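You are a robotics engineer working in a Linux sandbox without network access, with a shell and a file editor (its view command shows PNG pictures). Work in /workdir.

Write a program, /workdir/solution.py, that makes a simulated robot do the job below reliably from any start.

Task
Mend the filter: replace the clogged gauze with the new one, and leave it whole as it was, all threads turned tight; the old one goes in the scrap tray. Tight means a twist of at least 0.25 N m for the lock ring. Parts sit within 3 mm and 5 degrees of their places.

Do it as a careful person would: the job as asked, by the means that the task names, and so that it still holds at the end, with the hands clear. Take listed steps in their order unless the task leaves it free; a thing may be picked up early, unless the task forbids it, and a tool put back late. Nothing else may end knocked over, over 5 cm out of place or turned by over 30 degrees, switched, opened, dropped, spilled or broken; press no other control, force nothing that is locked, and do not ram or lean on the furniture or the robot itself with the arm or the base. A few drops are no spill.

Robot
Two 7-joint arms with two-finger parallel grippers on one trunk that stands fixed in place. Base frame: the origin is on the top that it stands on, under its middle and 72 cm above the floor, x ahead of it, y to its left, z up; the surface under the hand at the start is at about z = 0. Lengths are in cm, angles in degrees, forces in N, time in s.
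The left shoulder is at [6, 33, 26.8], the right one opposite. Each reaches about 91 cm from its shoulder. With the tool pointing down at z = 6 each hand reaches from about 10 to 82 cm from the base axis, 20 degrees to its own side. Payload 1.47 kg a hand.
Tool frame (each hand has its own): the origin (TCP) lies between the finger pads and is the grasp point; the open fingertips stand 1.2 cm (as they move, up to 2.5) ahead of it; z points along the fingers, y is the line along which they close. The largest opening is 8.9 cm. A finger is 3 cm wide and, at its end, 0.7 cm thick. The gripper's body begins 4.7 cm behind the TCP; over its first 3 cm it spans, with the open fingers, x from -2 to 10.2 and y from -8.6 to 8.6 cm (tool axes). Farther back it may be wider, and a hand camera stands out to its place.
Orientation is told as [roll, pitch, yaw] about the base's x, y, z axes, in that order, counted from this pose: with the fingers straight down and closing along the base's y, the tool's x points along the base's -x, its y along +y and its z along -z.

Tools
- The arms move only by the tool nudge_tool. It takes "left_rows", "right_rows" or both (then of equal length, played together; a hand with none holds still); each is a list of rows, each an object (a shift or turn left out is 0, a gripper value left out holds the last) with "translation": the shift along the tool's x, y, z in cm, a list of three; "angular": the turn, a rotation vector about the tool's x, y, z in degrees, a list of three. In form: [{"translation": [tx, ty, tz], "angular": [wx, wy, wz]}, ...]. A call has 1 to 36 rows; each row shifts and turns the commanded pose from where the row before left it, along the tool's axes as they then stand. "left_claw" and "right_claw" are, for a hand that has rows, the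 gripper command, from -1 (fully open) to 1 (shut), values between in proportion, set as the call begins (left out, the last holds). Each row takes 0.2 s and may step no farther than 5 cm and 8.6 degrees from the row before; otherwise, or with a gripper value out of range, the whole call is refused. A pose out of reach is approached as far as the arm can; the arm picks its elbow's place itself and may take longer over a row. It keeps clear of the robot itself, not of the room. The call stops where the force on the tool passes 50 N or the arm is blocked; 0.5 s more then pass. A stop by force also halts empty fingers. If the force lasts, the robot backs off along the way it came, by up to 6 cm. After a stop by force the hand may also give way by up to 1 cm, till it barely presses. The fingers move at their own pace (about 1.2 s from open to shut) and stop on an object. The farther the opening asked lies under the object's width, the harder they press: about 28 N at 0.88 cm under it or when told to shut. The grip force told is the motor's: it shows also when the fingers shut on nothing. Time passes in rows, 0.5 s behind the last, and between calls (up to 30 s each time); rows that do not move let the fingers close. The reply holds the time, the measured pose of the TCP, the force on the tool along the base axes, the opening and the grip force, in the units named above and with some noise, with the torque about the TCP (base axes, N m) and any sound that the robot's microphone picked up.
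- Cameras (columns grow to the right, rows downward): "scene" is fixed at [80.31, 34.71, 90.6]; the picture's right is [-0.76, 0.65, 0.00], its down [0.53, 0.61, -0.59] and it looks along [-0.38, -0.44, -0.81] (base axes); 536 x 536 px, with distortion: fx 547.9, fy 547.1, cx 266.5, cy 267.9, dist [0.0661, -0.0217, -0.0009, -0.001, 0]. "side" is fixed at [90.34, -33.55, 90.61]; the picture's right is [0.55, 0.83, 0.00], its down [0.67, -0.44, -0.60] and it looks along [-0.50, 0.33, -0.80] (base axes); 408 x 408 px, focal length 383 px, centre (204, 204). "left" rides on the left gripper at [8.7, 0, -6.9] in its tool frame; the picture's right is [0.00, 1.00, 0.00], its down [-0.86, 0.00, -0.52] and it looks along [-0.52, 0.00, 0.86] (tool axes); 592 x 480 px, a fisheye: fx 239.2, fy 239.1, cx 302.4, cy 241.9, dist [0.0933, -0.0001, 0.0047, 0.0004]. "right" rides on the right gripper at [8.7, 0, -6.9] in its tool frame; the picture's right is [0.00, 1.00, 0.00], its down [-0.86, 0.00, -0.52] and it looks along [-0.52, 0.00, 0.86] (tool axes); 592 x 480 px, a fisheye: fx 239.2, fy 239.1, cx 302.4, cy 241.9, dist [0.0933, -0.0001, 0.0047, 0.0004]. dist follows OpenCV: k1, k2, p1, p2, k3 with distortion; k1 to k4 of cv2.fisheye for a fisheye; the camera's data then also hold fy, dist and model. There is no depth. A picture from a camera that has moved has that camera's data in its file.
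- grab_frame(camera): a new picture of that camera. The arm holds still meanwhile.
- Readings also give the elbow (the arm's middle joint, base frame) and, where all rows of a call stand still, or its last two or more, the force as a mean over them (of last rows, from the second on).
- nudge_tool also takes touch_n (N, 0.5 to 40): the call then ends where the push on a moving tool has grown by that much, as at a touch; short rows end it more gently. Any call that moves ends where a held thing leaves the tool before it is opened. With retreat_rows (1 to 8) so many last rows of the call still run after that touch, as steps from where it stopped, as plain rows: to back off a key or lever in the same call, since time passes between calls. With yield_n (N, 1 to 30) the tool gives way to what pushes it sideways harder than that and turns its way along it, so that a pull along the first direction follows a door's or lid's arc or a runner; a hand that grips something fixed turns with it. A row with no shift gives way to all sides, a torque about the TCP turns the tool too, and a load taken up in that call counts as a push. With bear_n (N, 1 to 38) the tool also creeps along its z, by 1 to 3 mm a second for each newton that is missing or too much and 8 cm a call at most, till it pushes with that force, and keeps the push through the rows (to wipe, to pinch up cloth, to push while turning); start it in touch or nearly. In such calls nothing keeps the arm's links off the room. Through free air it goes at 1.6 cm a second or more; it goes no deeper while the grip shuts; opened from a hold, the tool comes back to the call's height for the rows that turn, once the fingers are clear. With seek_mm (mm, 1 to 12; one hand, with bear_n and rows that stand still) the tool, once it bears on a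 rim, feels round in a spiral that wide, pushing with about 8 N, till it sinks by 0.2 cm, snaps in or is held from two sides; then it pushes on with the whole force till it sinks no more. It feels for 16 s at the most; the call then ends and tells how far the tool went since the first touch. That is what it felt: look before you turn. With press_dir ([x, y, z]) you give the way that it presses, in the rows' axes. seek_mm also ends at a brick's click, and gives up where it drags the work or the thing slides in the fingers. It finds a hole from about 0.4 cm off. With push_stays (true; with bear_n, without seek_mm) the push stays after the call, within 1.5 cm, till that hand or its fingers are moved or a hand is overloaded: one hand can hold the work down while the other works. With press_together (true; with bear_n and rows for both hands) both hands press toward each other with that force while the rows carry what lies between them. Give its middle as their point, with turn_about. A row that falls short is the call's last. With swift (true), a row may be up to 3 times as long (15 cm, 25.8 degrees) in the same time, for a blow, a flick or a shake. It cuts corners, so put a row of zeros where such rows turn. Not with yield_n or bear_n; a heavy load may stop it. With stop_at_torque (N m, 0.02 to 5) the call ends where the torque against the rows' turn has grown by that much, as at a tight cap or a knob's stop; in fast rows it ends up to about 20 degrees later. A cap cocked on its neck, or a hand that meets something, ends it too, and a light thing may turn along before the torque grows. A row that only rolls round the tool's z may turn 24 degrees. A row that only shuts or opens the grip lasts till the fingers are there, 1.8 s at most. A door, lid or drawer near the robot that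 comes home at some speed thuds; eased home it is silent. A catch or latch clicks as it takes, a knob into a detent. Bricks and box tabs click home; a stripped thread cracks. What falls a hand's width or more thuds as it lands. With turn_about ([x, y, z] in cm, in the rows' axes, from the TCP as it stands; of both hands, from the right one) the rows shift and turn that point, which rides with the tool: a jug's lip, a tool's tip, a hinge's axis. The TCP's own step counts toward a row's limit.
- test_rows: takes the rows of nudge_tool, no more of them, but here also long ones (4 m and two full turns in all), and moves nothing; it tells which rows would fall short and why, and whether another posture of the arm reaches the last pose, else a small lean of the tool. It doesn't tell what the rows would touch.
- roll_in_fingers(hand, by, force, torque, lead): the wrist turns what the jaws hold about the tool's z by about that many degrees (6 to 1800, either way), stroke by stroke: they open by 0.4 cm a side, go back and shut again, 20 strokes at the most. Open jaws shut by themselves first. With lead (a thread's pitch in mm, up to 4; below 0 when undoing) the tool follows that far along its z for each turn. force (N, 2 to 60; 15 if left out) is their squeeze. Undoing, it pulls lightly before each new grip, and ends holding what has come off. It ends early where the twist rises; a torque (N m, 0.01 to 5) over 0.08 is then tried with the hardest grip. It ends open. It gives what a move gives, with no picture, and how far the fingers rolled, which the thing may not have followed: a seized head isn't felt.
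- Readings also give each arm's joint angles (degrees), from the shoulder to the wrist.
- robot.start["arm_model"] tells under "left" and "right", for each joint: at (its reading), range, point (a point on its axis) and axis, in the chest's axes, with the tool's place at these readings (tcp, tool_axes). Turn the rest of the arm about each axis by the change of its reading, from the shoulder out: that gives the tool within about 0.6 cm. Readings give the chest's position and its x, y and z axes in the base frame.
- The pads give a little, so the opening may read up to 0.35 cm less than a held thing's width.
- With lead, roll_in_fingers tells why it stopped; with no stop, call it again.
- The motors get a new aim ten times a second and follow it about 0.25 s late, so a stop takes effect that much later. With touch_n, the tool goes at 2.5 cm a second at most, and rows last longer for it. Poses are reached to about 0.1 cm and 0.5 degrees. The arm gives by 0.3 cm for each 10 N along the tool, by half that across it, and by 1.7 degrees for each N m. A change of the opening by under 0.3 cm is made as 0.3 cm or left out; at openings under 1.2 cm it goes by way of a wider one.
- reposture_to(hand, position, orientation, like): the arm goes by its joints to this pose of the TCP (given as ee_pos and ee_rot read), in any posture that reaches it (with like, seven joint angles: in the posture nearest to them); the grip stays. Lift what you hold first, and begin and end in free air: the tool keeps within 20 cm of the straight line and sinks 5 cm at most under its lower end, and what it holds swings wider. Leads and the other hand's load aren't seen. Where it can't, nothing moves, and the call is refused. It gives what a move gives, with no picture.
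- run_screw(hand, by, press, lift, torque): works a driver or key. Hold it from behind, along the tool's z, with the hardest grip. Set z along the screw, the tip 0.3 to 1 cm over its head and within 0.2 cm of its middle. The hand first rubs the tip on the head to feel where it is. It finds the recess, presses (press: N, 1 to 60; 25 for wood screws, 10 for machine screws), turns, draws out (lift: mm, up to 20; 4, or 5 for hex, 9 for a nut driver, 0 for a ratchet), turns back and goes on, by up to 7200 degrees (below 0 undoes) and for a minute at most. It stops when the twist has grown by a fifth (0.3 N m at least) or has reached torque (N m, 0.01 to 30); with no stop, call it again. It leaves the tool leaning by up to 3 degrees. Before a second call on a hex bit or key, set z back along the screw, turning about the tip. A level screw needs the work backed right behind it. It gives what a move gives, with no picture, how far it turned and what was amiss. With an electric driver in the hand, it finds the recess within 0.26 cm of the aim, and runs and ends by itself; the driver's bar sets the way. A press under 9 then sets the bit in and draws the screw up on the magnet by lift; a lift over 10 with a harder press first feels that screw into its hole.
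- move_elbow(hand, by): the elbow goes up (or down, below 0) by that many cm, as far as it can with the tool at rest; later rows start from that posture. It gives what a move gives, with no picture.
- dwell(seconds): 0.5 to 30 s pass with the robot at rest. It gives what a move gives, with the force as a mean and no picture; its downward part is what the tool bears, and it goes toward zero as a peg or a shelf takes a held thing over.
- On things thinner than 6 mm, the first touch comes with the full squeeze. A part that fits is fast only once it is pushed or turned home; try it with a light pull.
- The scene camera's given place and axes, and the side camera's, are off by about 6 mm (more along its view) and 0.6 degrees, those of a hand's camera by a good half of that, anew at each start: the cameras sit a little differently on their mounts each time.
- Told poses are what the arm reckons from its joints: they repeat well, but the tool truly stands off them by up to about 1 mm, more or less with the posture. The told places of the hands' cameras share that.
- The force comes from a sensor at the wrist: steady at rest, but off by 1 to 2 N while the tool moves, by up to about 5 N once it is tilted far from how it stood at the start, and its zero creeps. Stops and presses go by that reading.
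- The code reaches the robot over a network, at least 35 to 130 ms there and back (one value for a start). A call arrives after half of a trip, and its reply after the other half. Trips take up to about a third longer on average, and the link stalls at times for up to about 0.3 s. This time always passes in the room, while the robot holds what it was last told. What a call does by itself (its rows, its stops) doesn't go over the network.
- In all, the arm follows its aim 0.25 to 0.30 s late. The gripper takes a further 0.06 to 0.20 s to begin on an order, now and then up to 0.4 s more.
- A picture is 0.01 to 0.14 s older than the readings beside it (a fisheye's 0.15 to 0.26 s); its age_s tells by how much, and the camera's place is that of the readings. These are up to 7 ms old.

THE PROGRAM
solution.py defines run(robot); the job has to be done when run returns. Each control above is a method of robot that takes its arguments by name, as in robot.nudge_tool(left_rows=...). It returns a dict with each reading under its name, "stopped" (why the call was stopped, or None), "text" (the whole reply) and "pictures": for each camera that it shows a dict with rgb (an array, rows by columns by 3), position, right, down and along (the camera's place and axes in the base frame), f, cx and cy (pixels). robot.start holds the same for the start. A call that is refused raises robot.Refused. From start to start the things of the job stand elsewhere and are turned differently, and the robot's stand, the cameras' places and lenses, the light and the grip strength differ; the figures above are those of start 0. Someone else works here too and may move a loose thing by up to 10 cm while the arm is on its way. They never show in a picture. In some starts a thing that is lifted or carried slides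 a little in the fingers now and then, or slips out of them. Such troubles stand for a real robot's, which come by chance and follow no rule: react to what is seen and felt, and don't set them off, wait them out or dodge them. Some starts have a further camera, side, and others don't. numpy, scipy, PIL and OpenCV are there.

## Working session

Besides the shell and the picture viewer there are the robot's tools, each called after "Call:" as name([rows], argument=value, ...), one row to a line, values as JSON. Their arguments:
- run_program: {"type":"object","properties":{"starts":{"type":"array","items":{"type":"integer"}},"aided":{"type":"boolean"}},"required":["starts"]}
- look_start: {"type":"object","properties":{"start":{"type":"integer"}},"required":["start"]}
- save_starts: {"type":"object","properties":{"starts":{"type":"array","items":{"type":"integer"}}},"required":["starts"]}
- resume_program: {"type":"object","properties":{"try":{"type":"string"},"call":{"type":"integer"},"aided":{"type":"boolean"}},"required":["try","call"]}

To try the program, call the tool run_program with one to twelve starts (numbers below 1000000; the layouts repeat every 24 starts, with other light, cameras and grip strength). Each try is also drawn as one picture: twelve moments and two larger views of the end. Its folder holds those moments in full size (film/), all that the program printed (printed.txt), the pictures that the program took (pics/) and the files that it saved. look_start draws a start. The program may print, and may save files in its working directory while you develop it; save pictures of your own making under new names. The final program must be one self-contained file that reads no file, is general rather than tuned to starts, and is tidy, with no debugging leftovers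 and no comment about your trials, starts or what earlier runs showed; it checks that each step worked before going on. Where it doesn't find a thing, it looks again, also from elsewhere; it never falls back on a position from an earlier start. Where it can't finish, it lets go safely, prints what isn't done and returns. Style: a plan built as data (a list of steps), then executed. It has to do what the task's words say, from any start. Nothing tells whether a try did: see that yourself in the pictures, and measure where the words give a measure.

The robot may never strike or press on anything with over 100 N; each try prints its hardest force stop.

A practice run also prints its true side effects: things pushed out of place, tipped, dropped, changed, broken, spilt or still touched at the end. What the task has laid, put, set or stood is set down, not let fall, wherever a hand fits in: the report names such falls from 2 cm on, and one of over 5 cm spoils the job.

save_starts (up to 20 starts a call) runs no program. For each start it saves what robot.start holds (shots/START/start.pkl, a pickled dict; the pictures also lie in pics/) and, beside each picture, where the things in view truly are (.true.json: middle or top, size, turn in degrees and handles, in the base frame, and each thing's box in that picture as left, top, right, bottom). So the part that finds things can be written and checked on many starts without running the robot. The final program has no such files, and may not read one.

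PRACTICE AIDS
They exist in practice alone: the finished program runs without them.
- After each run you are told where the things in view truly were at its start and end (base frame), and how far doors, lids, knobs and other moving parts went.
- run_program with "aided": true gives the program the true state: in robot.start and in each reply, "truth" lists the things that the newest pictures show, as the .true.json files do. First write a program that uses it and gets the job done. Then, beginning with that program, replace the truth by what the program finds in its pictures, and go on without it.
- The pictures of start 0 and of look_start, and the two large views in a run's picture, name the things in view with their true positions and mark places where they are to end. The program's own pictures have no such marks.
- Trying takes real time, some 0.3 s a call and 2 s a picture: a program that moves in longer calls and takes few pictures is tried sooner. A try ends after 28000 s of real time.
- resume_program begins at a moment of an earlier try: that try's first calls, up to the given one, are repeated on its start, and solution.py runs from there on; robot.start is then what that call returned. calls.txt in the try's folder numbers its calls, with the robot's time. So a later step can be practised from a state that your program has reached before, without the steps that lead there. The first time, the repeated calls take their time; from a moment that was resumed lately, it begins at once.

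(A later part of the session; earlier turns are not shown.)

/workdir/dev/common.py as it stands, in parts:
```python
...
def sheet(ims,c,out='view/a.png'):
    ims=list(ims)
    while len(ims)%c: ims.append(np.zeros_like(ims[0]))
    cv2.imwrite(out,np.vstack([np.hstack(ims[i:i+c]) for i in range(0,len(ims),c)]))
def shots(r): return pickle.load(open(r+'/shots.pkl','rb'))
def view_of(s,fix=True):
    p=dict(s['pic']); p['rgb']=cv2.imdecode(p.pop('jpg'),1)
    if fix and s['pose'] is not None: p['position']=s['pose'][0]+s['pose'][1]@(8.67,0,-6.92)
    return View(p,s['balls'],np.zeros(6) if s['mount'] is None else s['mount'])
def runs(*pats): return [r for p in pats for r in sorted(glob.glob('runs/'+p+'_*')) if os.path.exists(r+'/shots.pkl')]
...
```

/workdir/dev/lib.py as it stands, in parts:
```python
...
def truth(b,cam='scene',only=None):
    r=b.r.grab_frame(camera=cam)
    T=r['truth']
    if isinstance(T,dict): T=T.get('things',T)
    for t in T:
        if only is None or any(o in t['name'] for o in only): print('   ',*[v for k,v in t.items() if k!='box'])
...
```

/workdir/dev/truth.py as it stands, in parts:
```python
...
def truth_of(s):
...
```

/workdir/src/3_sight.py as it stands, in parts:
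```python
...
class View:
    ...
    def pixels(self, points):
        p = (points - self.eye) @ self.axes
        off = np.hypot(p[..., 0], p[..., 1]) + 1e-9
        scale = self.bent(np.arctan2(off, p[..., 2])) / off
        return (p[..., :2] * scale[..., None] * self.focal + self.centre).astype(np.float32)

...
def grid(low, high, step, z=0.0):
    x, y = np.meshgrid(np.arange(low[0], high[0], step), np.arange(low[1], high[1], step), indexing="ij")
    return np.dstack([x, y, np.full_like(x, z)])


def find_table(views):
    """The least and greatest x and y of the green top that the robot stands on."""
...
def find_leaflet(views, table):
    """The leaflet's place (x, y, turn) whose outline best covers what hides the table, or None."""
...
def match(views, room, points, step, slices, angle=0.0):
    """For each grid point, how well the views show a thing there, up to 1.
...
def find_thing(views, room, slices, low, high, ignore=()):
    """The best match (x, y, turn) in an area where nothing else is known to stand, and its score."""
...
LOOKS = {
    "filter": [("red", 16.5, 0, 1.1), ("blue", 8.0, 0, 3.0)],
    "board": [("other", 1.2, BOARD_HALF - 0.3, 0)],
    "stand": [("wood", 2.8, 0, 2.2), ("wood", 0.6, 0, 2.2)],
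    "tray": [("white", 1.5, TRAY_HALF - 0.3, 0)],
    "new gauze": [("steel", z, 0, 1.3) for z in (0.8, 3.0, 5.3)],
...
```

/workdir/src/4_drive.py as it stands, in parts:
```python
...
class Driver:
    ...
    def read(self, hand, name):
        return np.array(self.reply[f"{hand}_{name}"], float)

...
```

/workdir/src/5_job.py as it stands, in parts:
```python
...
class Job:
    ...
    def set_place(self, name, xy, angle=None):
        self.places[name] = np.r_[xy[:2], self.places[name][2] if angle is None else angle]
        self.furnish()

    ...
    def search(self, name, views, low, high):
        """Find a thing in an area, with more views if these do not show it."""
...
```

```bash
cd /workdir && cut -c1-210 runs/040_start54/log.txt
```

```text
#0 t0 STEP look over the table
#22 t30 survey [-12. -80.  60.  49.] [18.66  4.29 92.59] {'filter': array([ 41., -15.,  90.]), 'tray': array([ 39.,  12., 110.]), 'stand': array([ 37. , -39.5,   0. ]), 'new gauze': array([ 33. , -26.5,   0. ])
#22 t30 STEP learn how the hand cameras sit
   took left option [-150.    0.] slack 6.0 [55. 24. -1. 78.  0. 78. 84.] strain 2
   took left option [30.  0.] slack 3.2 [ 55.  25.  -2.  83.   1.  72. -96.] strain 3
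   took left option [120.   0.] slack 3.9 [ 36.  25.  24.  74. -10.  83.  -0.] strain 52
   took left option [-90.   0.] slack 4.2 [ 39.  26.  20.  83.  -9.  73. 149.] strain 43
   took left option [-30.   0.] slack 3.6 [  34.   27.   26.   77.  -12.   79. -149.] strain 57
   leftover 0.10 of 5
   took right option [-150.    0.] slack 5.8 [ 27. -16.   0. 127.   0.  69.  -3.] strain 1
   took right option [60.  0.] slack 3.3 [ 24. -14.   2. 132.   1.  63. 146.] strain 6
   took right option [-60.   0.] slack 6.0 [ 30. -16.  -2. 122.  -1.  74. -92.] strain 5
   took right option [0. 0.] slack 4.2 [  32.  -14.   -5.  130.   -2.   64. -152.] strain 12
   took right option [150.   0.] slack 5.3 [ 11. -16.  15. 126.   4.  69.  54.] strain 36
   leftover 0.06 of 5
#66 t112 mounts {'left': array([-0.25, -0.13,  0.33, -0.  , -0.  ,  0.13]), 'right': array([-0.22, -0.21,  0.24,  0.01,  0.12,  0.11])} [ 41.08 -14.95  90.  ]
#66 t112 STEP put the magnet rod in its stand
#66 t112 hold right magnet rod 0.0
   took right option -150.0 slack 4.6 [ 26. -19.   0. 131.   0.  68.  -3.] strain 1
#70 t119 measure filter knob expected [ 41.08 -14.95] 16.9 true [ 41.  -15.   16.9   0. ] error [ 0.18 -0.03] found [ 41.18 -15.03] score 0.41
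   took right option 60.0 slack 2.8 [-10. -24.   1. 152.   1.  51. 110.] strain 3
#85 inhand magnet rod lean 0.0 off [-0.07  0.04  0.06] tilt 0 width 2.36 force 15.6
#85 t141 measure stand stand expected [ 37.  -39.5] 3.0 true [ 37. -39.   3.   0.] error [0.06 0.04] found [ 37.06 -38.96] score 0.52
#93 t156 put magnet rod [0. 0.] 0.0 short 0.02
#99 t161 measure stand knob expected [ 37.06 -38.96] 6.6 true [ 37.  -38.9   6.6   0. ] error [0.06 0.  ] found [ 37.06 -38.9 ] score 0.46
#99 t161 STEP break the lock ring loose
   took right option 75.0 slack 4.4 [ 44.  23.   1.  95. -22. 102. 153.] strain 35
#104 t168 measure filter canister expected [ 41.08 -14.95] 15.2 true [ 41.  -15.   15.2   0. ] error [0.06 0.11] found [ 41.06 -14.89] score 0.48
#115 t183 twist [-0.05 -0.04 -0.04]
#120 t193 STEP run the lock ring off
   took right option -150.0 slack 6.3 [ 35. -15.  -7. 130.  -2.  64.  -1.] strain 16
#125 t202 measure filter canister expected [ 41.08 -14.95] 15.2 true [ 41.  -15.   15.2   0. ] error [0.1  0.05] found [ 41.1  -14.95] score 0.43
#134 t222 stroke 300 10.98 None [  30.   -3.   -3.  142.   -0.   41. -153.]
#142 t241 stroke 300 11.12 None [  23.   -4.    5.  142.    0.   41. -153.]
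#148 t257 stroke 300 11.3 None [  19.   -4.    8.  142.    1.   42. -153.]
#154 t273 stroke 300 11.42 None [  17.   -4.   10.  142.    1.   42. -154.]
#160 t289 stroke 300 11.45 None [  16.   -4.   11.  142.    1.   42. -154.]
#163 t294 STEP set the canister and ring aside
#163 t294 hold right canister 0.0
   took right option 0.0 slack 5.2 [  28.   -7.   -4.  122.   -0.   65. -155.] strain 8
#167 t298 measure filter canister expected [ 41.08 -14.95] 15.2 true [ 41.  -15.   15.2   0. ] error [0.04 0.07] found [ 41.04 -14.93] score 0.48
#179 inhand canister lean 0.0 off [ 0.05 -0.07  0.02] tilt 1 width 4.28 force 16.2
#179 t318 beneath baffle 0.37
   took right option -60.0 slack 5.2 [  11.    1.  -17.  126.    0.   53. -127.] strain 35
#182 inhand canister lean 0.0 off [-0.04 -0.01 -0.04] tilt 0 width 4.28 force 16.0
#182 t321 measure canister None expected [ 49. -34.] 0.0 true None error None found [ 49. -34.] score 0.00
#190 t336 put canister [0. 0.] 0.0 short -0.05
#196 t343 measure canister canister expected [ 49. -34.] 7.8 true [ 49.  -34.1   7.8   0. ] error [0.16 0.14] found [ 49.16 -33.96] score 0.48
#196 t343 STEP set the flow baffle aside
#196 t343 hold right flow baffle 0.0
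   took right option 0.0 slack 5.5 [  26.  -10.   -0.  128.    0.   62. -154.] strain 0
#200 t347 measure filter baffle expected [ 41.08 -14.95] 13.9 true [ 41.  -15.   13.9   0. ] error [0.12 0.05] found [ 41.12 -14.95] score 0.47
#224 inhand flow baffle lean 0.0 off [0.18 0.01 0.07] tilt 0 width 3.16 force 17.2
#224 t384 beneath gauze 0.49
   took right option -150.0 slack 3.6 [ 32.  18.   0. 115.  -0.  47.   2.] strain 1
#227 inhand flow baffle lean 0.0 off [ 0.07 -0.01 -0.01] tilt 0 width 3.16 force 16.9
#227 t389 measure flow baffle None expected [52. -4.] 0.0 true None error None found [52. -4.] score 0.00
#236 t402 put flow baffle [0. 0.] 0.0 short 0.04
#242 t408 measure flow baffle baffle expected [52. -4.] 1.8 true [52.1 -4.   1.8  0. ] error [ 0.08 -0.06] found [52.18 -4.06] score 0.48
#242 t408 STEP put the clogged gauze in the scrap tray
#242 t408 hold right clogged gauze 0.0
   took right option -150.0 slack 5.1 [ 28. -18.  -1. 137.  -0.  61.  -3.] strain 2
#246 t413 measure filter gauze expected [ 41.08 -14.95] 12.8 true [ 40.9 -15.   12.8   0. ] error [0.1  0.03] found [ 41.   -14.97] score 0.46
   took right option -150.0 slack 7.3 [ 55.  17.  -0. 108.   0.  55.  24.] strain 1
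#258 inhand clogged gauze lean 0.0 off [-0.02  0.04 -0.02] tilt 0 width 2.88 force 17.8
#258 t434 measure tray None expected [39. 12.] 0.4 true [38.6 12.6  2.5  0. ] error [-0.6  0.4] found [38. 13.] score 0.00
#267 t448 put clogged gauze [0. 0.] 0.0 short -0.03
#273 t454 measure tray gauze expected [38. 13.] 6.2 true [38.  13.   6.2  0. ] error [0.02 0.02] found [38.02 13.02] score 0.59
#273 t454 STEP fit the new gauze
#273 t454 hold left new gauze 0.0
   took left option 45.0 slack 1.3 [ 63.  39.   1.  75.  -1.  66. -71.] strain 2
#282 t469 measure new gauze gauze expected [ 33.  -26.5] 5.8 true [ 33.1 -25.9   5.8   0. ] error [-0.12 -0.02] found [ 32.98 -25.92] score 0.38
   took left option 45.0 slack 5.1 [ 50.  24.   2.  87.  -1.  69. -83.] strain 4
#296 inhand new gauze lean 0.0 off [-0.11 -0.06 -0.03] tilt 0 width 2.84 force 17.8
#296 t489 measure filter None expected [ 41.08 -14.95] 8.2 true [ 41.  -15.    8.2   0. ] error [-0.04 -0.12] found [ 40.96 -15.12] score 0.00
#304 t503 put new gauze [0. 0.] 0.0 short 0.01
#310 t509 measure filter gauze expected [ 41.08 -14.95] 12.8 true [ 41.  -15.   12.8   0. ] error [ 0.   -0.03] found [ 41.   -15.03] score 0.44
#310 t509 STEP fit the flow baffle
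#310 t509 hold left flow baffle 0.0
   took left option -150.0 slack 3.3 [42. 29. -1. 98.  1. 53. 70.] strain 3
#314 t516 measure flow baffle baffle expected [52. -4.] 1.8 true [52.1 -4.   1.8  0. ] error [-0.16 -0.22] found [51.94 -4.22] score 0.46
   took left option -150.0 slack 5.4 [54. 24.  3. 85. -1. 71. 87.] strain 6
#328 inhand flow baffle lean 0.0 off [ 0.27 -0.01 -0.08] tilt 0 width 3.16 force 17.1
#328 t535 measure filter gauze expected [ 41.08 -14.95] 12.8 true [ 41.  -15.   12.8   0. ] error [-0.14 -0.19] found [ 40.86 -15.19] score 0.48
#338 t550 put flow baffle [0. 0.] 0.0 short -0.07
#342 t558 press flow baffle 0.17 [ 0.  -0.1  0.2]
#348 t563 measure filter baffle expected [ 41.08 -14.95] 13.9 true [ 41.1 -15.1  13.9   0. ] error [-0.14 -0.15] found [ 40.96 -15.25] score 0.45
#348 t563 STEP fit the canister and ring
#348 t563 hold right canister 0.0
   #354 posture off [  3.   1.   1. 126.  -0.  53. 124.] [-18.   0.  18.  -0.  -0.   0.   0.]
   took right option 60.0 slack 6.0 [-15.   1.  19. 126.  -0.  53. 124.] strain 37
#356 t579 measure canister canister expected [ 49. -34.] 7.8 true [ 49.  -34.1   7.8   0. ] error [0.06 0.04] found [ 49.06 -34.06] score 0.47
   took right option 60.0 slack 6.2 [ 26.  -8.   5. 123.   0.  64. 150.] strain 10
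#372 inhand canister lean 0.0 off [0.02 0.02 0.03] tilt 1 width 4.28 force 16.4
#372 t603 measure filter baffle expected [ 41.08 -14.95] 13.9 true [ 41.1 -15.1  13.9   0. ] error [0.04 0.03] found [ 41.14 -15.07] score 0.44
#381 t624 put canister [0. 0.] 0.0 short 0.13
#387 t631 measure filter canister expected [ 41.08 -14.95] 15.2 true [ 41.1 -15.   15.2   0. ] error [-0.02 -0.03] found [ 41.08 -15.03] score 0.45
#387 t631 STEP run the lock ring on
   took right option -150.0 slack 6.3 [ 35. -15.  -7. 130.  -2.  65.  -1.] strain 17
#391 t638 measure filter canister expected [ 41.08 -14.95] 15.2 true [ 41.1 -15.   15.2   0. ] error [0.06 0.03] found [ 41.16 -14.97] score 0.46
#400 t659 stroke 300 11.27 None [ 24.  -4.   3. 142.   0.  42. 147.]
#406 t678 stroke 300 11.12 None [ 21.  -4.   6. 142.   1.  41. 147.]
#412 t695 stroke 300 10.93 None [ 20.  -3.   7. 142.   1.  41. 147.]
#418 t712 stroke 300 10.83 stopped in row 24 (right hand): the torque grew by the amount asked; the commanded pose is now the measured one [ 21.  -3.   6. 142.   0.  41. 118.]
#421 t717 STEP tighten the lock ring
   took right option 90.0 slack 3.1 [ 39.  17.  10. 105. -30.  96. 147.] strain 47
#425 t722 measure filter canister expected [ 41.08 -14.95] 15.2 true [ 41.1 -15.   15.2   0. ] error [0.04 0.09] found [ 41.14 -14.91] score 0.46
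#436 t737 twist [-0.08 -0.09 -0.08]
#441 t742 twist [0.48 0.47 0.48]
#444 t747 STEP fit the magnet rod
#444 t747 hold right magnet rod 0.0
   took right option 60.0 slack 2.7 [ -9. -24.   1. 152.   1.  51. 112.] strain 4
#450 t755 measure stand knob expected [ 37.06 -38.96] 6.6 true [ 37.  -38.9   6.6   0. ] error [ 0.1  -0.02] found [ 37.1  -38.92] score 0.46
   took right option 60.0 slack 6.0 [ 25. -12.   3. 125.   1.  68. 148.] strain 8
#463 inhand magnet rod lean 0.0 off [ 0.07 -0.02 -0.03] tilt 1 width 2.36 force 15.2
#463 t776 measure filter canister expected [ 41.08 -14.95] 15.2 true [ 41.1 -15.   15.2   0. ] error [-0.02 -0.03] found [ 41.08 -15.03] score 0.45
#475 t796 put magnet rod [0. 0.] 0.0 short -0.03
#479 t803 press magnet rod 0.15 [-0.1  0.3  0.9]
#485 t809 measure filter knob expected [ 41.08 -14.95] 16.9 true [ 41.1 -15.   16.9   0. ] error [0.06 0.03] found [ 41.16 -14.97] score 0.42
#485 t809 STEP take the hands away
```

```bash
cd /workdir && cut -c1-230 runs/040_start49/log.txt; cat dev/f3.py dev/f4.py
```

```text
#0 t0 STEP look over the table
#12 t20 survey [-11. -80.  62.  50.] [ 35.11 -24.39 276.85] {'filter': array([  9.5, -15.5,  85. ]), 'tray': array([ 15., -48.,  90.]), 'stand': array([13. ,  9.5,  0. ]), 'new gauze': array([-1. , -6.5,  0. ])}
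#12 t20 STEP learn how the hand cameras sit
   took left option [-150.    0.] slack 3.3 [ 85.   2.   0. 108.  -0.  70. 116.] strain 1
   took left option [30.  0.] slack 2.8 [ 81.   2.   6. 115.  -0.  64. -64.] strain 11
   took left option [-60.   0.] slack 5.8 [  77.    1.    9.  104.   -0.   75. -154.] strain 18
   took left option [150.   0.] slack 3.7 [ 72.   2.  15. 113.  -0.  65.  57.] strain 31
   #32 posture off [ 88.   1.  -2. 110.   0.  70. -34.] [-18.   0.  18.   0.  -0.  -0.   0.]
   took left option [60.  0.] slack 3.6 [ 70.   1.  16. 110.  -0.  70. -34.] strain 33
   leftover 0.10 of 5
   took right option [-60.   0.] slack 6.8 [ 80. -63.   0. 155.   0.  89. -40.] strain 1
   took right option [120.   0.] slack 2.7 [ 56. -68.  17. 161.  16.  87. 121.] strain 58
   took right option [-150.    0.] slack 7.1 [ 82. -60.  -1. 149.  -1.  92.  51.] strain 3
   took right option [30.  0.] slack 4.2 [  86.  -64.   -3.  160.   -3.   84. -125.] strain 11
   took right option [0. 0.] slack 4.8 [  79.  -63.    0.  155.    0.   89. -101.] strain 2
   leftover 0.07 of 5
#58 t95 mounts {'left': array([ 0.19,  0.05,  0.39, -0.14,  0.28,  0.12]), 'right': array([ 0.19, -0.06,  0.06,  0.1 ,  0.03, -0.04])} [  9.03 -14.99  90.  ]
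#58 t95 STEP put the magnet rod in its stand
#58 t95 hold right magnet rod 0.0
   took right option -30.0 slack 2.5 [ 58. -66.  10. 157.   9.  89. -88.] strain 36
#62 t101 measure filter knob expected [  9.03 -14.99] 16.9 true [  9.  -15.   16.9   0. ] error [ 0.03 -0.09] found [  9.03 -15.09] score 0.39
   took right option -60.0 slack 3.8 [ 76.  -4.   2. 135.   0.  50. -41.] strain 5
#75 inhand magnet rod lean 0.0 off [0.05 0.01 0.01] tilt 0 width 2.37 force 18.0
#75 t121 measure stand stand expected [13.   9.5] 3.0 true [13.  9.  3.  0.] error [-0.04  0.  ] found [12.96  9.  ] score 0.51
#89 t143 put magnet rod [0. 0.] 0.0 short -0.02
#95 t149 measure stand knob expected [12.96  9.  ] 6.6 true [13.   9.1  6.6  0. ] error [-0.02 -0.02] found [12.98  9.08] score 0.46
#95 t149 STEP break the lock ring loose
   took right option 15.0 slack 2.0 [ 110.  -41.  -59.  146.   -0.   89. -128.] strain 99
#100 t156 measure filter canister expected [  9.03 -14.99] 15.2 true [  9.  -15.   15.2   0. ] error [ 0.01 -0.01] found [  9.01 -15.01] score 0.42
#109 t170 twist [-0.04 -0.05 -0.04]
#114 t180 STEP run the lock ring off
   took left option -180.0 slack 2.7 [ 77.   2.  10. 113.   0.  66.  86.] strain 19
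#127 t204 measure filter canister expected [  9.03 -14.99] 15.2 true [  9.  -15.   15.2   0. ] error [-0.01 -0.01] found [  8.99 -15.01] score 0.51
#136 t221 stroke 120 10.83 None [ 85.  12.   2. 124.  -0.  45. 147.]
#142 t232 stroke 120 10.87 None [ 82.  12.   4. 124.  -1.  45. 147.]
#148 t244 stroke 120 10.95 None [ 80.  11.   7. 124.  -2.  45. 148.]
#154 t255 stroke 120 11.0 None [ 78.  12.   9. 124.  -2.  45. 148.]
#162 t268 stroke 120 11.09 None [ 76.  11.  10. 124.  -3.  45. 148.]
#168 t279 stroke 120 11.15 None [ 75.  12.  12. 123.  -3.  46. 149.]
#174 t290 stroke 120 11.21 None [ 74.  11.  13. 124.  -4.  46. 149.]
#180 t300 stroke 120 11.28 None [ 73.  11.  14. 124.  -4.  46. 149.]
#186 t311 stroke 120 11.34 None [ 72.  11.  15. 124.  -4.  46. 150.]
#192 t322 stroke 120 11.39 None [ 71.  11.  16. 124.  -4.  46. 150.]
#198 t332 stroke 120 11.34 None [ 70.  11.  16. 124.  -4.  45. 150.]
#201 t337 STEP set the canister and ring aside
#201 t337 hold left canister 0.0
   took left option 165.0 slack 3.0 [ 70.  -1.  22. 116.   0.  65.  76.] strain 44
#205 t342 measure filter canister expected [  9.03 -14.99] 15.2 true [  9.  -15.   15.2   0. ] error [-0.11 -0.03] found [  8.89 -15.03] score 0.48
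#217 inhand canister lean 0.0 off [ 0.05 -0.03 -0.07] tilt 0 width 4.33 force 16.0
#217 t362 beneath baffle 0.43
   took left option 60.0 slack 2.4 [ 70.   8.  30. 119.  -5.  54. -17.] strain 64
#223 inhand canister lean 0.0 off [ 0.11  0.01 -0.05] tilt 0 width 4.33 force 16.0
#223 t369 measure canister None expected [ -4. -19.] 0.0 true None error None found [ -4. -19.] score 0.00
#229 t382 put canister [0. 0.] 0.0 short 0.0
#235 t389 measure canister canister expected [ -4. -19.] 7.8 true [ -4.1 -19.1   7.8   0. ] error [0.02 0.08] found [ -4.08 -19.02] score 0.50
#235 t389 STEP set the flow baffle aside
#235 t389 hold left flow baffle 0.0
   took left option 45.0 slack 2.5 [ 73.  -1.  11. 118.   0.  63. -51.] strain 23
#239 t394 measure filter baffle expected [  9.03 -14.99] 13.9 true [  9.  -15.   13.9   0. ] error [0.09 0.07] found [  9.09 -14.93] score 0.47
#255 inhand flow baffle lean 0.0 off [ 0.09  0.04 -0.01] tilt 1 width 3.15 force 16.4
#255 t424 beneath gauze 0.48
   took left option 45.0 slack 4.3 [ 48. -18.  -1. 157.  -1.  41. -87.] strain 3
#258 inhand flow baffle lean 0.0 off [0.12 0.01 0.06] tilt 1 width 3.15 force 15.7
#258 t428 measure flow baffle None expected [26.  8.] 0.0 true None error None found [26.  8.] score 0.00
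#271 t447 put flow baffle [0. 0.] 0.0 short 0.02
#277 t453 measure flow baffle baffle expected [26.  8.] 1.8 true [26.   7.9  1.8  0. ] error [0.08 0.1 ] found [26.08  8.  ] score 0.51
#277 t453 STEP put the clogged gauze in the scrap tray
#277 t453 hold right clogged gauze 20.0
   took right option 45.0 slack 4.1 [  72.  -32.   -6.  146.    4.   84. -159.] strain 10
#287 t471 measure filter gauze expected [  9.03 -14.99] 12.8 true [  9.1 -15.   12.8   0. ] error [ 0.05 -0.03] found [  9.15 -15.03] score 0.46
   took right option -75.0 slack 2.8 [ -28.  -31.  -36.  152.  -12.   74. -157.] strain 82
#309 inhand clogged gauze lean 20.0 off [0.09 0.02 0.14] tilt 0 width 2.89 force 18.4
#309 t502 measure tray None expected [ 15. -48.] 0.4 true [ 15.5 -47.1   2.5   0. ] error [-0.5  0.1] found [ 15. -47.] score 0.00
#316 t514 put clogged gauze [0. 0.] 0.0 short 0.06
#322 t521 measure tray gauze expected [ 15. -47.] 6.2 true [ 15.  -46.8   6.2   0. ] error [-0.02 -0.14] found [ 14.98 -46.94] score 0.55
#322 t521 STEP fit the new gauze
#322 t521 hold right new gauze 0.0
#323 t525 STEP fit the new gauze
#323 t525 hold right new gauze 0.0
#324 t529 STEP fit the new gauze
#324 t529 hold left new gauze 0.0
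#327 t538 STEP fit the new gauze
#327 t538 hold right new gauze 0.0
#328 t542 STEP fit the new gauze
#328 t542 hold right new gauze 0.0
exec(open('/workdir/dev/fake.py').read().split("if __name__")[0])
import inspect,textwrap
code=src[src.index("    def slack(self, q):"):src.index("    def follow(self")].replace("def slack","def terms").replace("return np.min(spare, axis=0)","return np.array(spare).T")
exec(textwrap.dedent(code)); Space.terms=terms
def setup(n):
    F=Fake(n); Driver.view=lambda s,c,p:None
    j=Job(F); d=j.drv; d.room.table,d.room.leaflet=rooms[n]; T=truth_of(n)
    if T['leaflet'] is not None: d.room.leaflet=T['leaflet']
    for k in ('filter','tray','stand','new gauze'): j.set_place(k,T[k],T[k][2])
    d.fence_in(); d.choose_homes(T['filter'][:2]); d.mounts={h:np.zeros(6) for h in HANDS}; j.views=[Bare()]
    return j,d
def explain(d,work):
    st=d.stance(work); sp=d.space(work); q=st.posture[None]; print(work.hand,st)
    for place,axes in work.script(np.array([st.option]))[::-1]:
        q,ok=sp.arm.solve(q,place,axes,rounds=8); print('    ',q[0].round(),sp.terms(q)[0],ok[0])
if __name__=='__main__':
    print('walls things floor mast other self limits fence elbow wrist')
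    for n in (12,4):
        j,d=setup(n); print(n,d.homes,d.arms['left'].low,d.arms['left'].high)
        for h in HANDS: explain(d,j.spin_work(h,j.places['filter'][:2],120))
    j,d=setup(16); print(d.homes,[a.fence for a in d.arms.values()])
    sp=Space(d.arms['left'],d.room,d.balls('right'),d.hand_balls('left'))
    for q in np.linspace(d.posture('left'),d.homes['left'],10): print(q.round(),sp.terms(q)[0])
exec(open('/workdir/dev/f3.py').read().split("if __name__=='__main__':\n    print('walls")[0])
j,d=setup(15); j.where={ROD:'stand',OLD_GAUZE:'tray',NEW_GAUZE:'new gauze'}; j.set_place('new gauze',np.array([6.,5.5]),0); j.set_place('stand',np.array([13.,9.]),0)
print('walls things floor mast other self limits fence elbow wrist')
for lean in (0,10,-12,20,-25,33,45,55):
    for h in HANDS:
        hold=hold_on(h,NEW_GAUZE,lean)
        print(lean,h,[ (round(s.slack,1),s.option) for p in ('new gauze','filter') for s in [d.stance(j.part_work(hold,p,j.places[p][:2]))]])
for h in HANDS: explain(d,j.part_work(hold_on(h,NEW_GAUZE,0),'new gauze',j.places['new gauze'][:2]))
```

View /workdir/runs/040_start49/film.png

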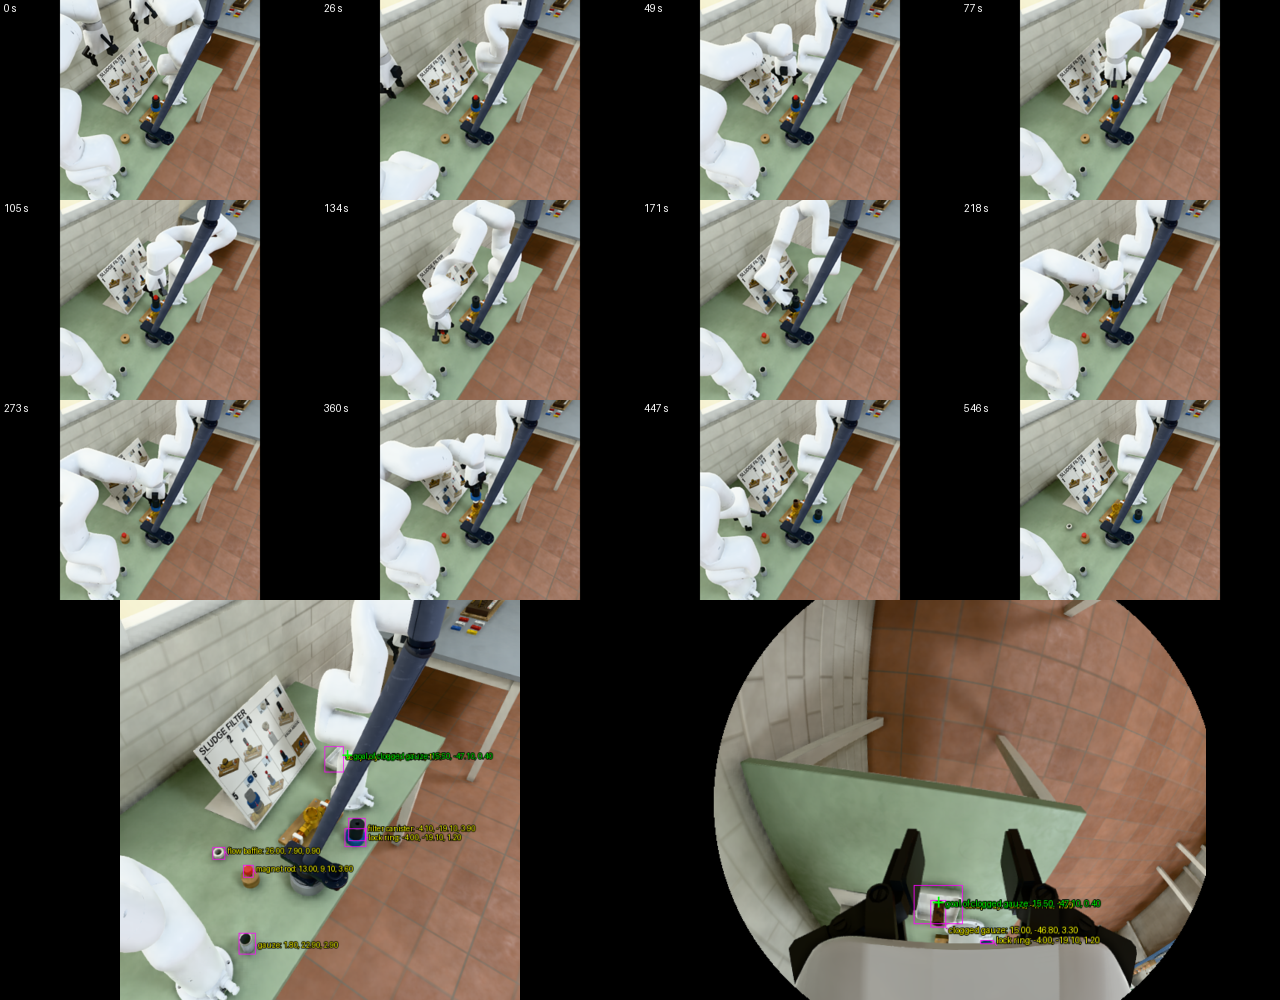

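```bash
cd /workdir && ls runs/040_start49 runs/040_start49/pics | head -30; cat dev/truth.py; cat > dev/h1.py <<'EOF'
exec(open('/workdir/dev/common.py').read())
import re
exec(open('/workdir/src/4_drive.py').read()); exec(open('/workdir/src/5_job.py').read())
def survey_views(r):
    log=open(r+'/log.txt').read(); n=int(re.search(r'#(\d+) t\d+ survey',log).group(1))
    return [view_of(s) for s in shots(r) if s['n']<=n]
r='runs/040_start49'
V=survey_views(r); print(len(V))
ims=[]
for v in V:
    im=v.rgb.astype(np.uint8)[...,::-1].copy()
    for P,c in (((1.8,22.9,3),(0,255,0)),((-1,-6.5,3),(0,0,255))):
        u=v.pixels(np.array([P],float))[0]; cv2.circle(im,tuple(np.round(u).astype(int)),14,c,1)
    ims.append(im)
sheet(ims,2)
EOF
python3 dev/h1.py
```

```text
runs/040_start49:
calls.txt
film
film.png
log.txt
pics
printed.txt
shots.pkl
solution.py

runs/040_start49/pics:
000_left.json
000_left.png
000_right.json
000_right.png
000_scene.json
000_scene.png
000_side.json
000_side.png
003_left.json
003_left.png
007_right.json
007_right.png
011_left.json
011_left.png
015_right.json
015_right.png
023_left.json
023_left.png
028_left.json
import pickle,json,glob
def truth_of(s):
    T={}
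    for f in glob.glob(f'/workdir/shots/{s%24}/pics/*.true.json'):
        for t in json.load(open(f))['things']:
            if 'centre' in t: T[t['name']]=np.array([*t['centre'][:2],t['yaw']],float)
            elif t['name']=='scrap': T['scrap tray']=np.array([*t['top'][:2],t['yaw']],float)
    F=T['filter canister'];T.setdefault('magnet stand',F+np.array([-4,-24,0])*np.sign(F[2]))
    return {'filter':F,'stand':T['magnet stand'],'tray':T.get('scrap tray'),'new gauze':T['gauze'],'leaflet':T.get('leaflet')}
4
```

View /workdir/view/a.png

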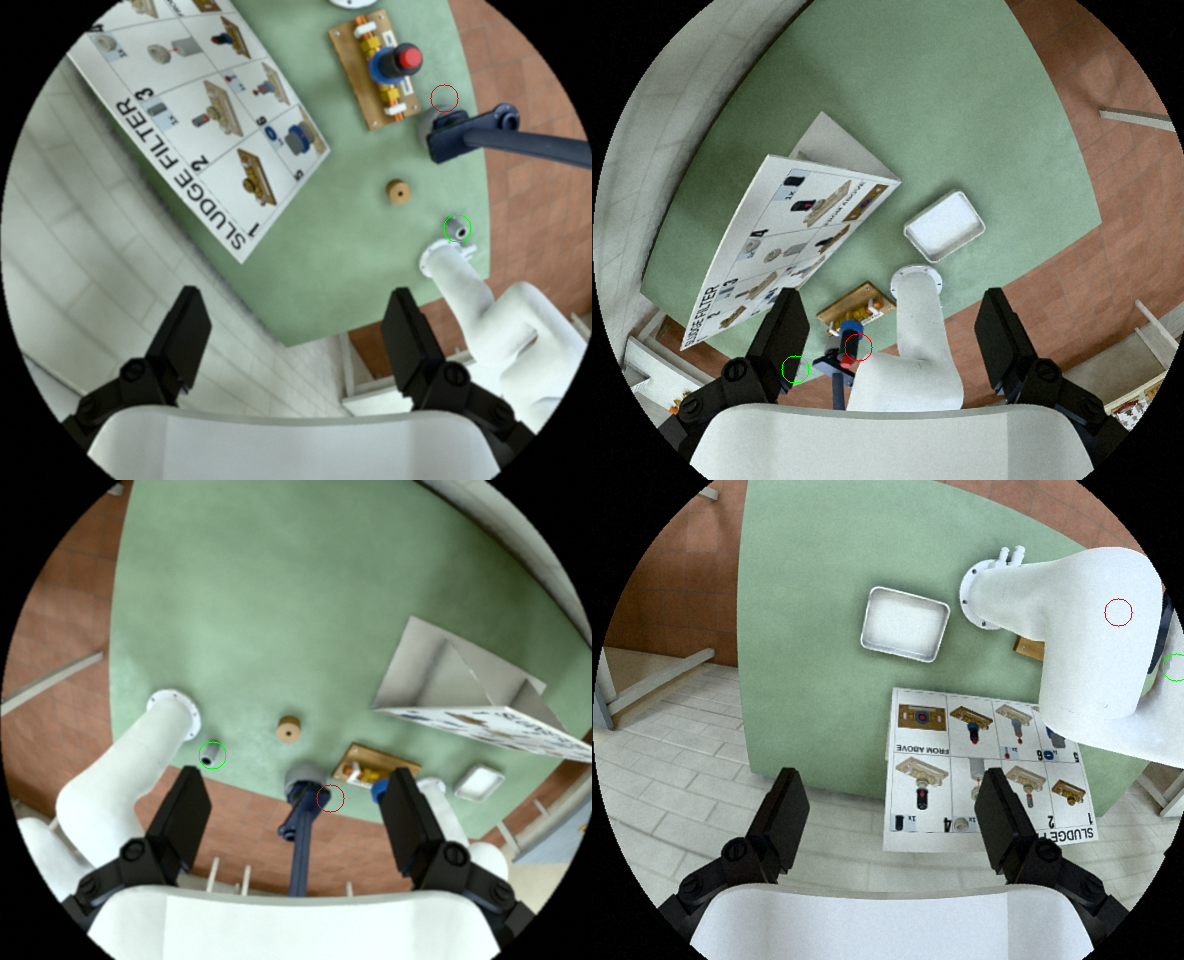

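Call:
save_starts(starts=[24,26,27,28,29,31,33,36,38,39,41,45,49,54])

```text
shots/24: start.pkl, pics/000_scene.true.json, pics/000_right.true.json, pics/000_left.true.json, pics/000_side.true.json
shots/26: start.pkl, pics/000_scene.true.json, pics/000_right.true.json, pics/000_left.true.json, pics/000_side.true.json
shots/27: start.pkl, pics/000_scene.true.json, pics/000_right.true.json, pics/000_left.true.json, pics/000_side.true.json
shots/28: start.pkl, pics/000_scene.true.json, pics/000_right.true.json, pics/000_left.true.json, pics/000_side.true.json
shots/29: start.pkl, pics/000_scene.true.json, pics/000_right.true.json, pics/000_left.true.json, pics/000_side.true.json
shots/31: start.pkl, pics/000_scene.true.json, pics/000_right.true.json, pics/000_left.true.json, pics/000_side.true.json
shots/33: start.pkl, pics/000_scene.true.json, pics/000_right.true.json, pics/000_left.true.json, pics/000_side.true.json
shots/36: start.pkl, pics/000_scene.true.json, pics/000_right.true.json, pics/000_left.true.json, pics/000_side.true.json
shots/38: start.pkl, pics/000_scene.true.json, pics/000_right.true.json, pics/000_left.true.json, pics/000_side.true.json
shots/39: start.pkl, pics/000_scene.true.json, pics/000_right.true.json, pics/000_left.true.json, pics/000_side.true.json
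shots/41: start.pkl, pics/000_scene.true.json, pics/000_right.true.json, pics/000_left.true.json, pics/000_side.true.json
shots/45: start.pkl, pics/000_scene.true.json, pics/000_right.true.json, pics/000_left.true.json, pics/000_side.true.json
shots/49: start.pkl, pics/000_scene.true.json, pics/000_right.true.json, pics/000_left.true.json, pics/000_side.true.json
shots/54: start.pkl, pics/000_scene.true.json, pics/000_right.true.json, pics/000_left.true.json, pics/000_side.true.json
```

```bash
cd /workdir && cat > dev/sv.py <<'EOF'
exec(open('/workdir/dev/common.py').read())
import re
exec(open('/workdir/src/4_drive.py').read()); exec(open('/workdir/src/5_job.py').read()); exec(open('/workdir/dev/truth.py').read())
class Bot:
    def __init__(s,n): s.start=pickle.load(open(f'/workdir/shots/{n}/start.pkl','rb'))
def survey_job(r):
    n0=int(r.split('start')[-1]); j=Job(Bot(n0))
    log=open(r+'/log.txt').read(); n=int(re.search(r'#(\d+) t\d+ survey',log).group(1))
    j.names=list(j.drv.robot.start['pictures'])
    S=[s for s in shots(r) if s['n']<=n]
    j.views+=[view_of(s) for s in S]; j.names+=[s['camera'] for s in S]
    j.room.table=find_table(j.views); j.room.leaflet=find_leaflet(j.views,j.room.table)
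    j.T=truth_of(n0); return j
def score_at(j,views,name,p):
    step=0.5 if max(np.max(s[2])+s[3] for s in LOOKS[name])<4 else 1.0
    P=grid(np.array(p[:2])-14,np.array(p[:2])+14.01,step); m=match(views,j.room,P,step,LOOKS[name],p[2] if step==1 else 0.0)
    c=len(P)//2; k=int(1/step); return m[c-k:c+k+1,c-k:c+k+1].max()
EOF
cat > dev/h2.py <<'EOF'
exec(open('/workdir/dev/sv.py').read())
j=survey_job('runs/040_start49')
for v,n in zip(j.views,j.names): print(n,v.eye,'true %.2f false %.2f'%(score_at(j,[v],'new gauze',(1.8,22.9,0)),score_at(j,[v],'new gauze',(-1,-6.5,0))))
for r in runs('034','040'):
    j=survey_job(r); out=[]
    for name in ('filter','tray','stand','new gauze'):
        T=j.T[name]
        if T is None: continue
        t=score_at(j,j.views,name,T); j.set_place(name,T,T[2])
        j.room.blocks['x']=[(T,0,1,4.0)]
        f,p=find_thing(j.views,j.room,LOOKS[name],*j.room.table)
        out.append('%s %.2f / %.2f %s'%(name,t,f,p[:2].round()))
    print(r[-7:],' | '.join(out),flush=True)
EOF
time python3 dev/h2.py
```

```text
scene [-28.74  38.31  89.97] true 0.39 false 0.00
right [ 24.62 -37.01  47.57] true 0.00 false 0.00
left [23.03 -4.72 46.02] true 0.00 false 0.00
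side [-72.26 106.08 108.51] true 0.47 false 0.00
left [ 24.35 -14.79  48.86] true 0.25 false 0.46
right [ 39.09 -53.34  43.85] true 0.00 false 0.19
left [38.54 16.71 41.83] true 0.00 false 0.00
right [  9.91 -50.5   44.95] true 0.00 false 0.00
start24 filter 0.31 / 0.03 [35. 26.] | tray 0.72 / 0.37 [  8. -34.] | stand 0.67 / 0.13 [ 44. -26.] | new gauze 0.45 / 0.43 [  4. -39.]
start26 filter 0.44 / 0.01 [30. 18.] | tray 0.73 / 0.34 [  8. -32.] | stand 0.66 / 0.15 [ 46. -23.] | new gauze 0.57 / 0.48 [  2. -28.]
start27 filter 0.39 / 0.04 [ 0. 14.] | tray 0.78 / 0.37 [ 7. 31.] | stand 0.62 / 0.14 [ 24. -26.] | new gauze 0.55 / 0.25 [ 12. -30.]
start28 filter 0.35 / 0.06 [ 8. 64.] | tray 0.66 / 0.30 [-15.  67.] | stand 0.50 / 0.17 [14. 88.] | new gauze 0.56 / 0.42 [ 2. 28.]
start29 filter 0.39 / 0.03 [ 20. -26.] | tray 0.68 / 0.37 [  6. -42.] | stand 0.68 / 0.12 [ 15. -14.] | new gauze 0.54 / 0.31 [62. -4.]
start31 filter 0.30 / 0.03 [-0. 16.] | tray 0.73 / 0.28 [14. 35.] | stand 0.57 / 0.23 [ 19. -54.] | new gauze 0.56 / 0.46 [ 2. 29.]
start33 filter 0.49 / 0.02 [36. 16.] | tray 0.77 / 0.28 [ 7. 32.] | stand 0.70 / 0.13 [ 46. -23.] | new gauze 0.61 / 0.46 [  2. -28.]
start36 filter 0.33 / 0.07 [ 6. 48.] | tray 0.71 / 0.36 [  7. -32.] | stand 0.53 / 0.18 [ -6. -45.] | new gauze 0.44 / 0.41 [ 1. 30.]
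start38 filter 0.29 / 0.02 [ 1. 13.] | tray 0.76 / 0.34 [ 7. 42.] | stand 0.41 / 0.21 [ 5. 16.] | new gauze 0.55 / 0.40 [ 4. -5.]
start39 filter 0.48 / 0.02 [ 20. -67.] | tray 0.72 / 0.33 [  5. -44.] | stand 0.65 / 0.33 [14. -8.] | new gauze 0.44 / 0.30 [  1. -38.]
start41 filter 0.50 / 0.02 [ 22. -12.] | tray 0.72 / 0.35 [  7. -32.] | stand 0.66 / 0.24 [7. 4.] | new gauze 0.47 / 0.44 [ 12. -31.]
start45 filter 0.32 / 0.02 [-8. 28.] | tray 0.67 / 0.32 [ 4. 42.] | stand 0.56 / 0.16 [ 2. 78.] | new gauze 0.61 / 0.31 [ 2. 28.]
start49 filter 0.32 / 0.02 [ 24. -43.] | tray 0.79 / 0.35 [61. 49.] | stand 0.54 / 0.13 [ 12. -26.] | new gauze 0.44 / 0.45 [-2. -6.]
start54 filter 0.41 / 0.02 [32. 23.] | tray 0.74 / 0.32 [ 17. -18.] | stand 0.68 / 0.12 [36. -8.] | new gauze 0.48 / 0.39 [  4. -28.]
real	0m29.993s
user	0m29.294s
sys	0m0.844s
```

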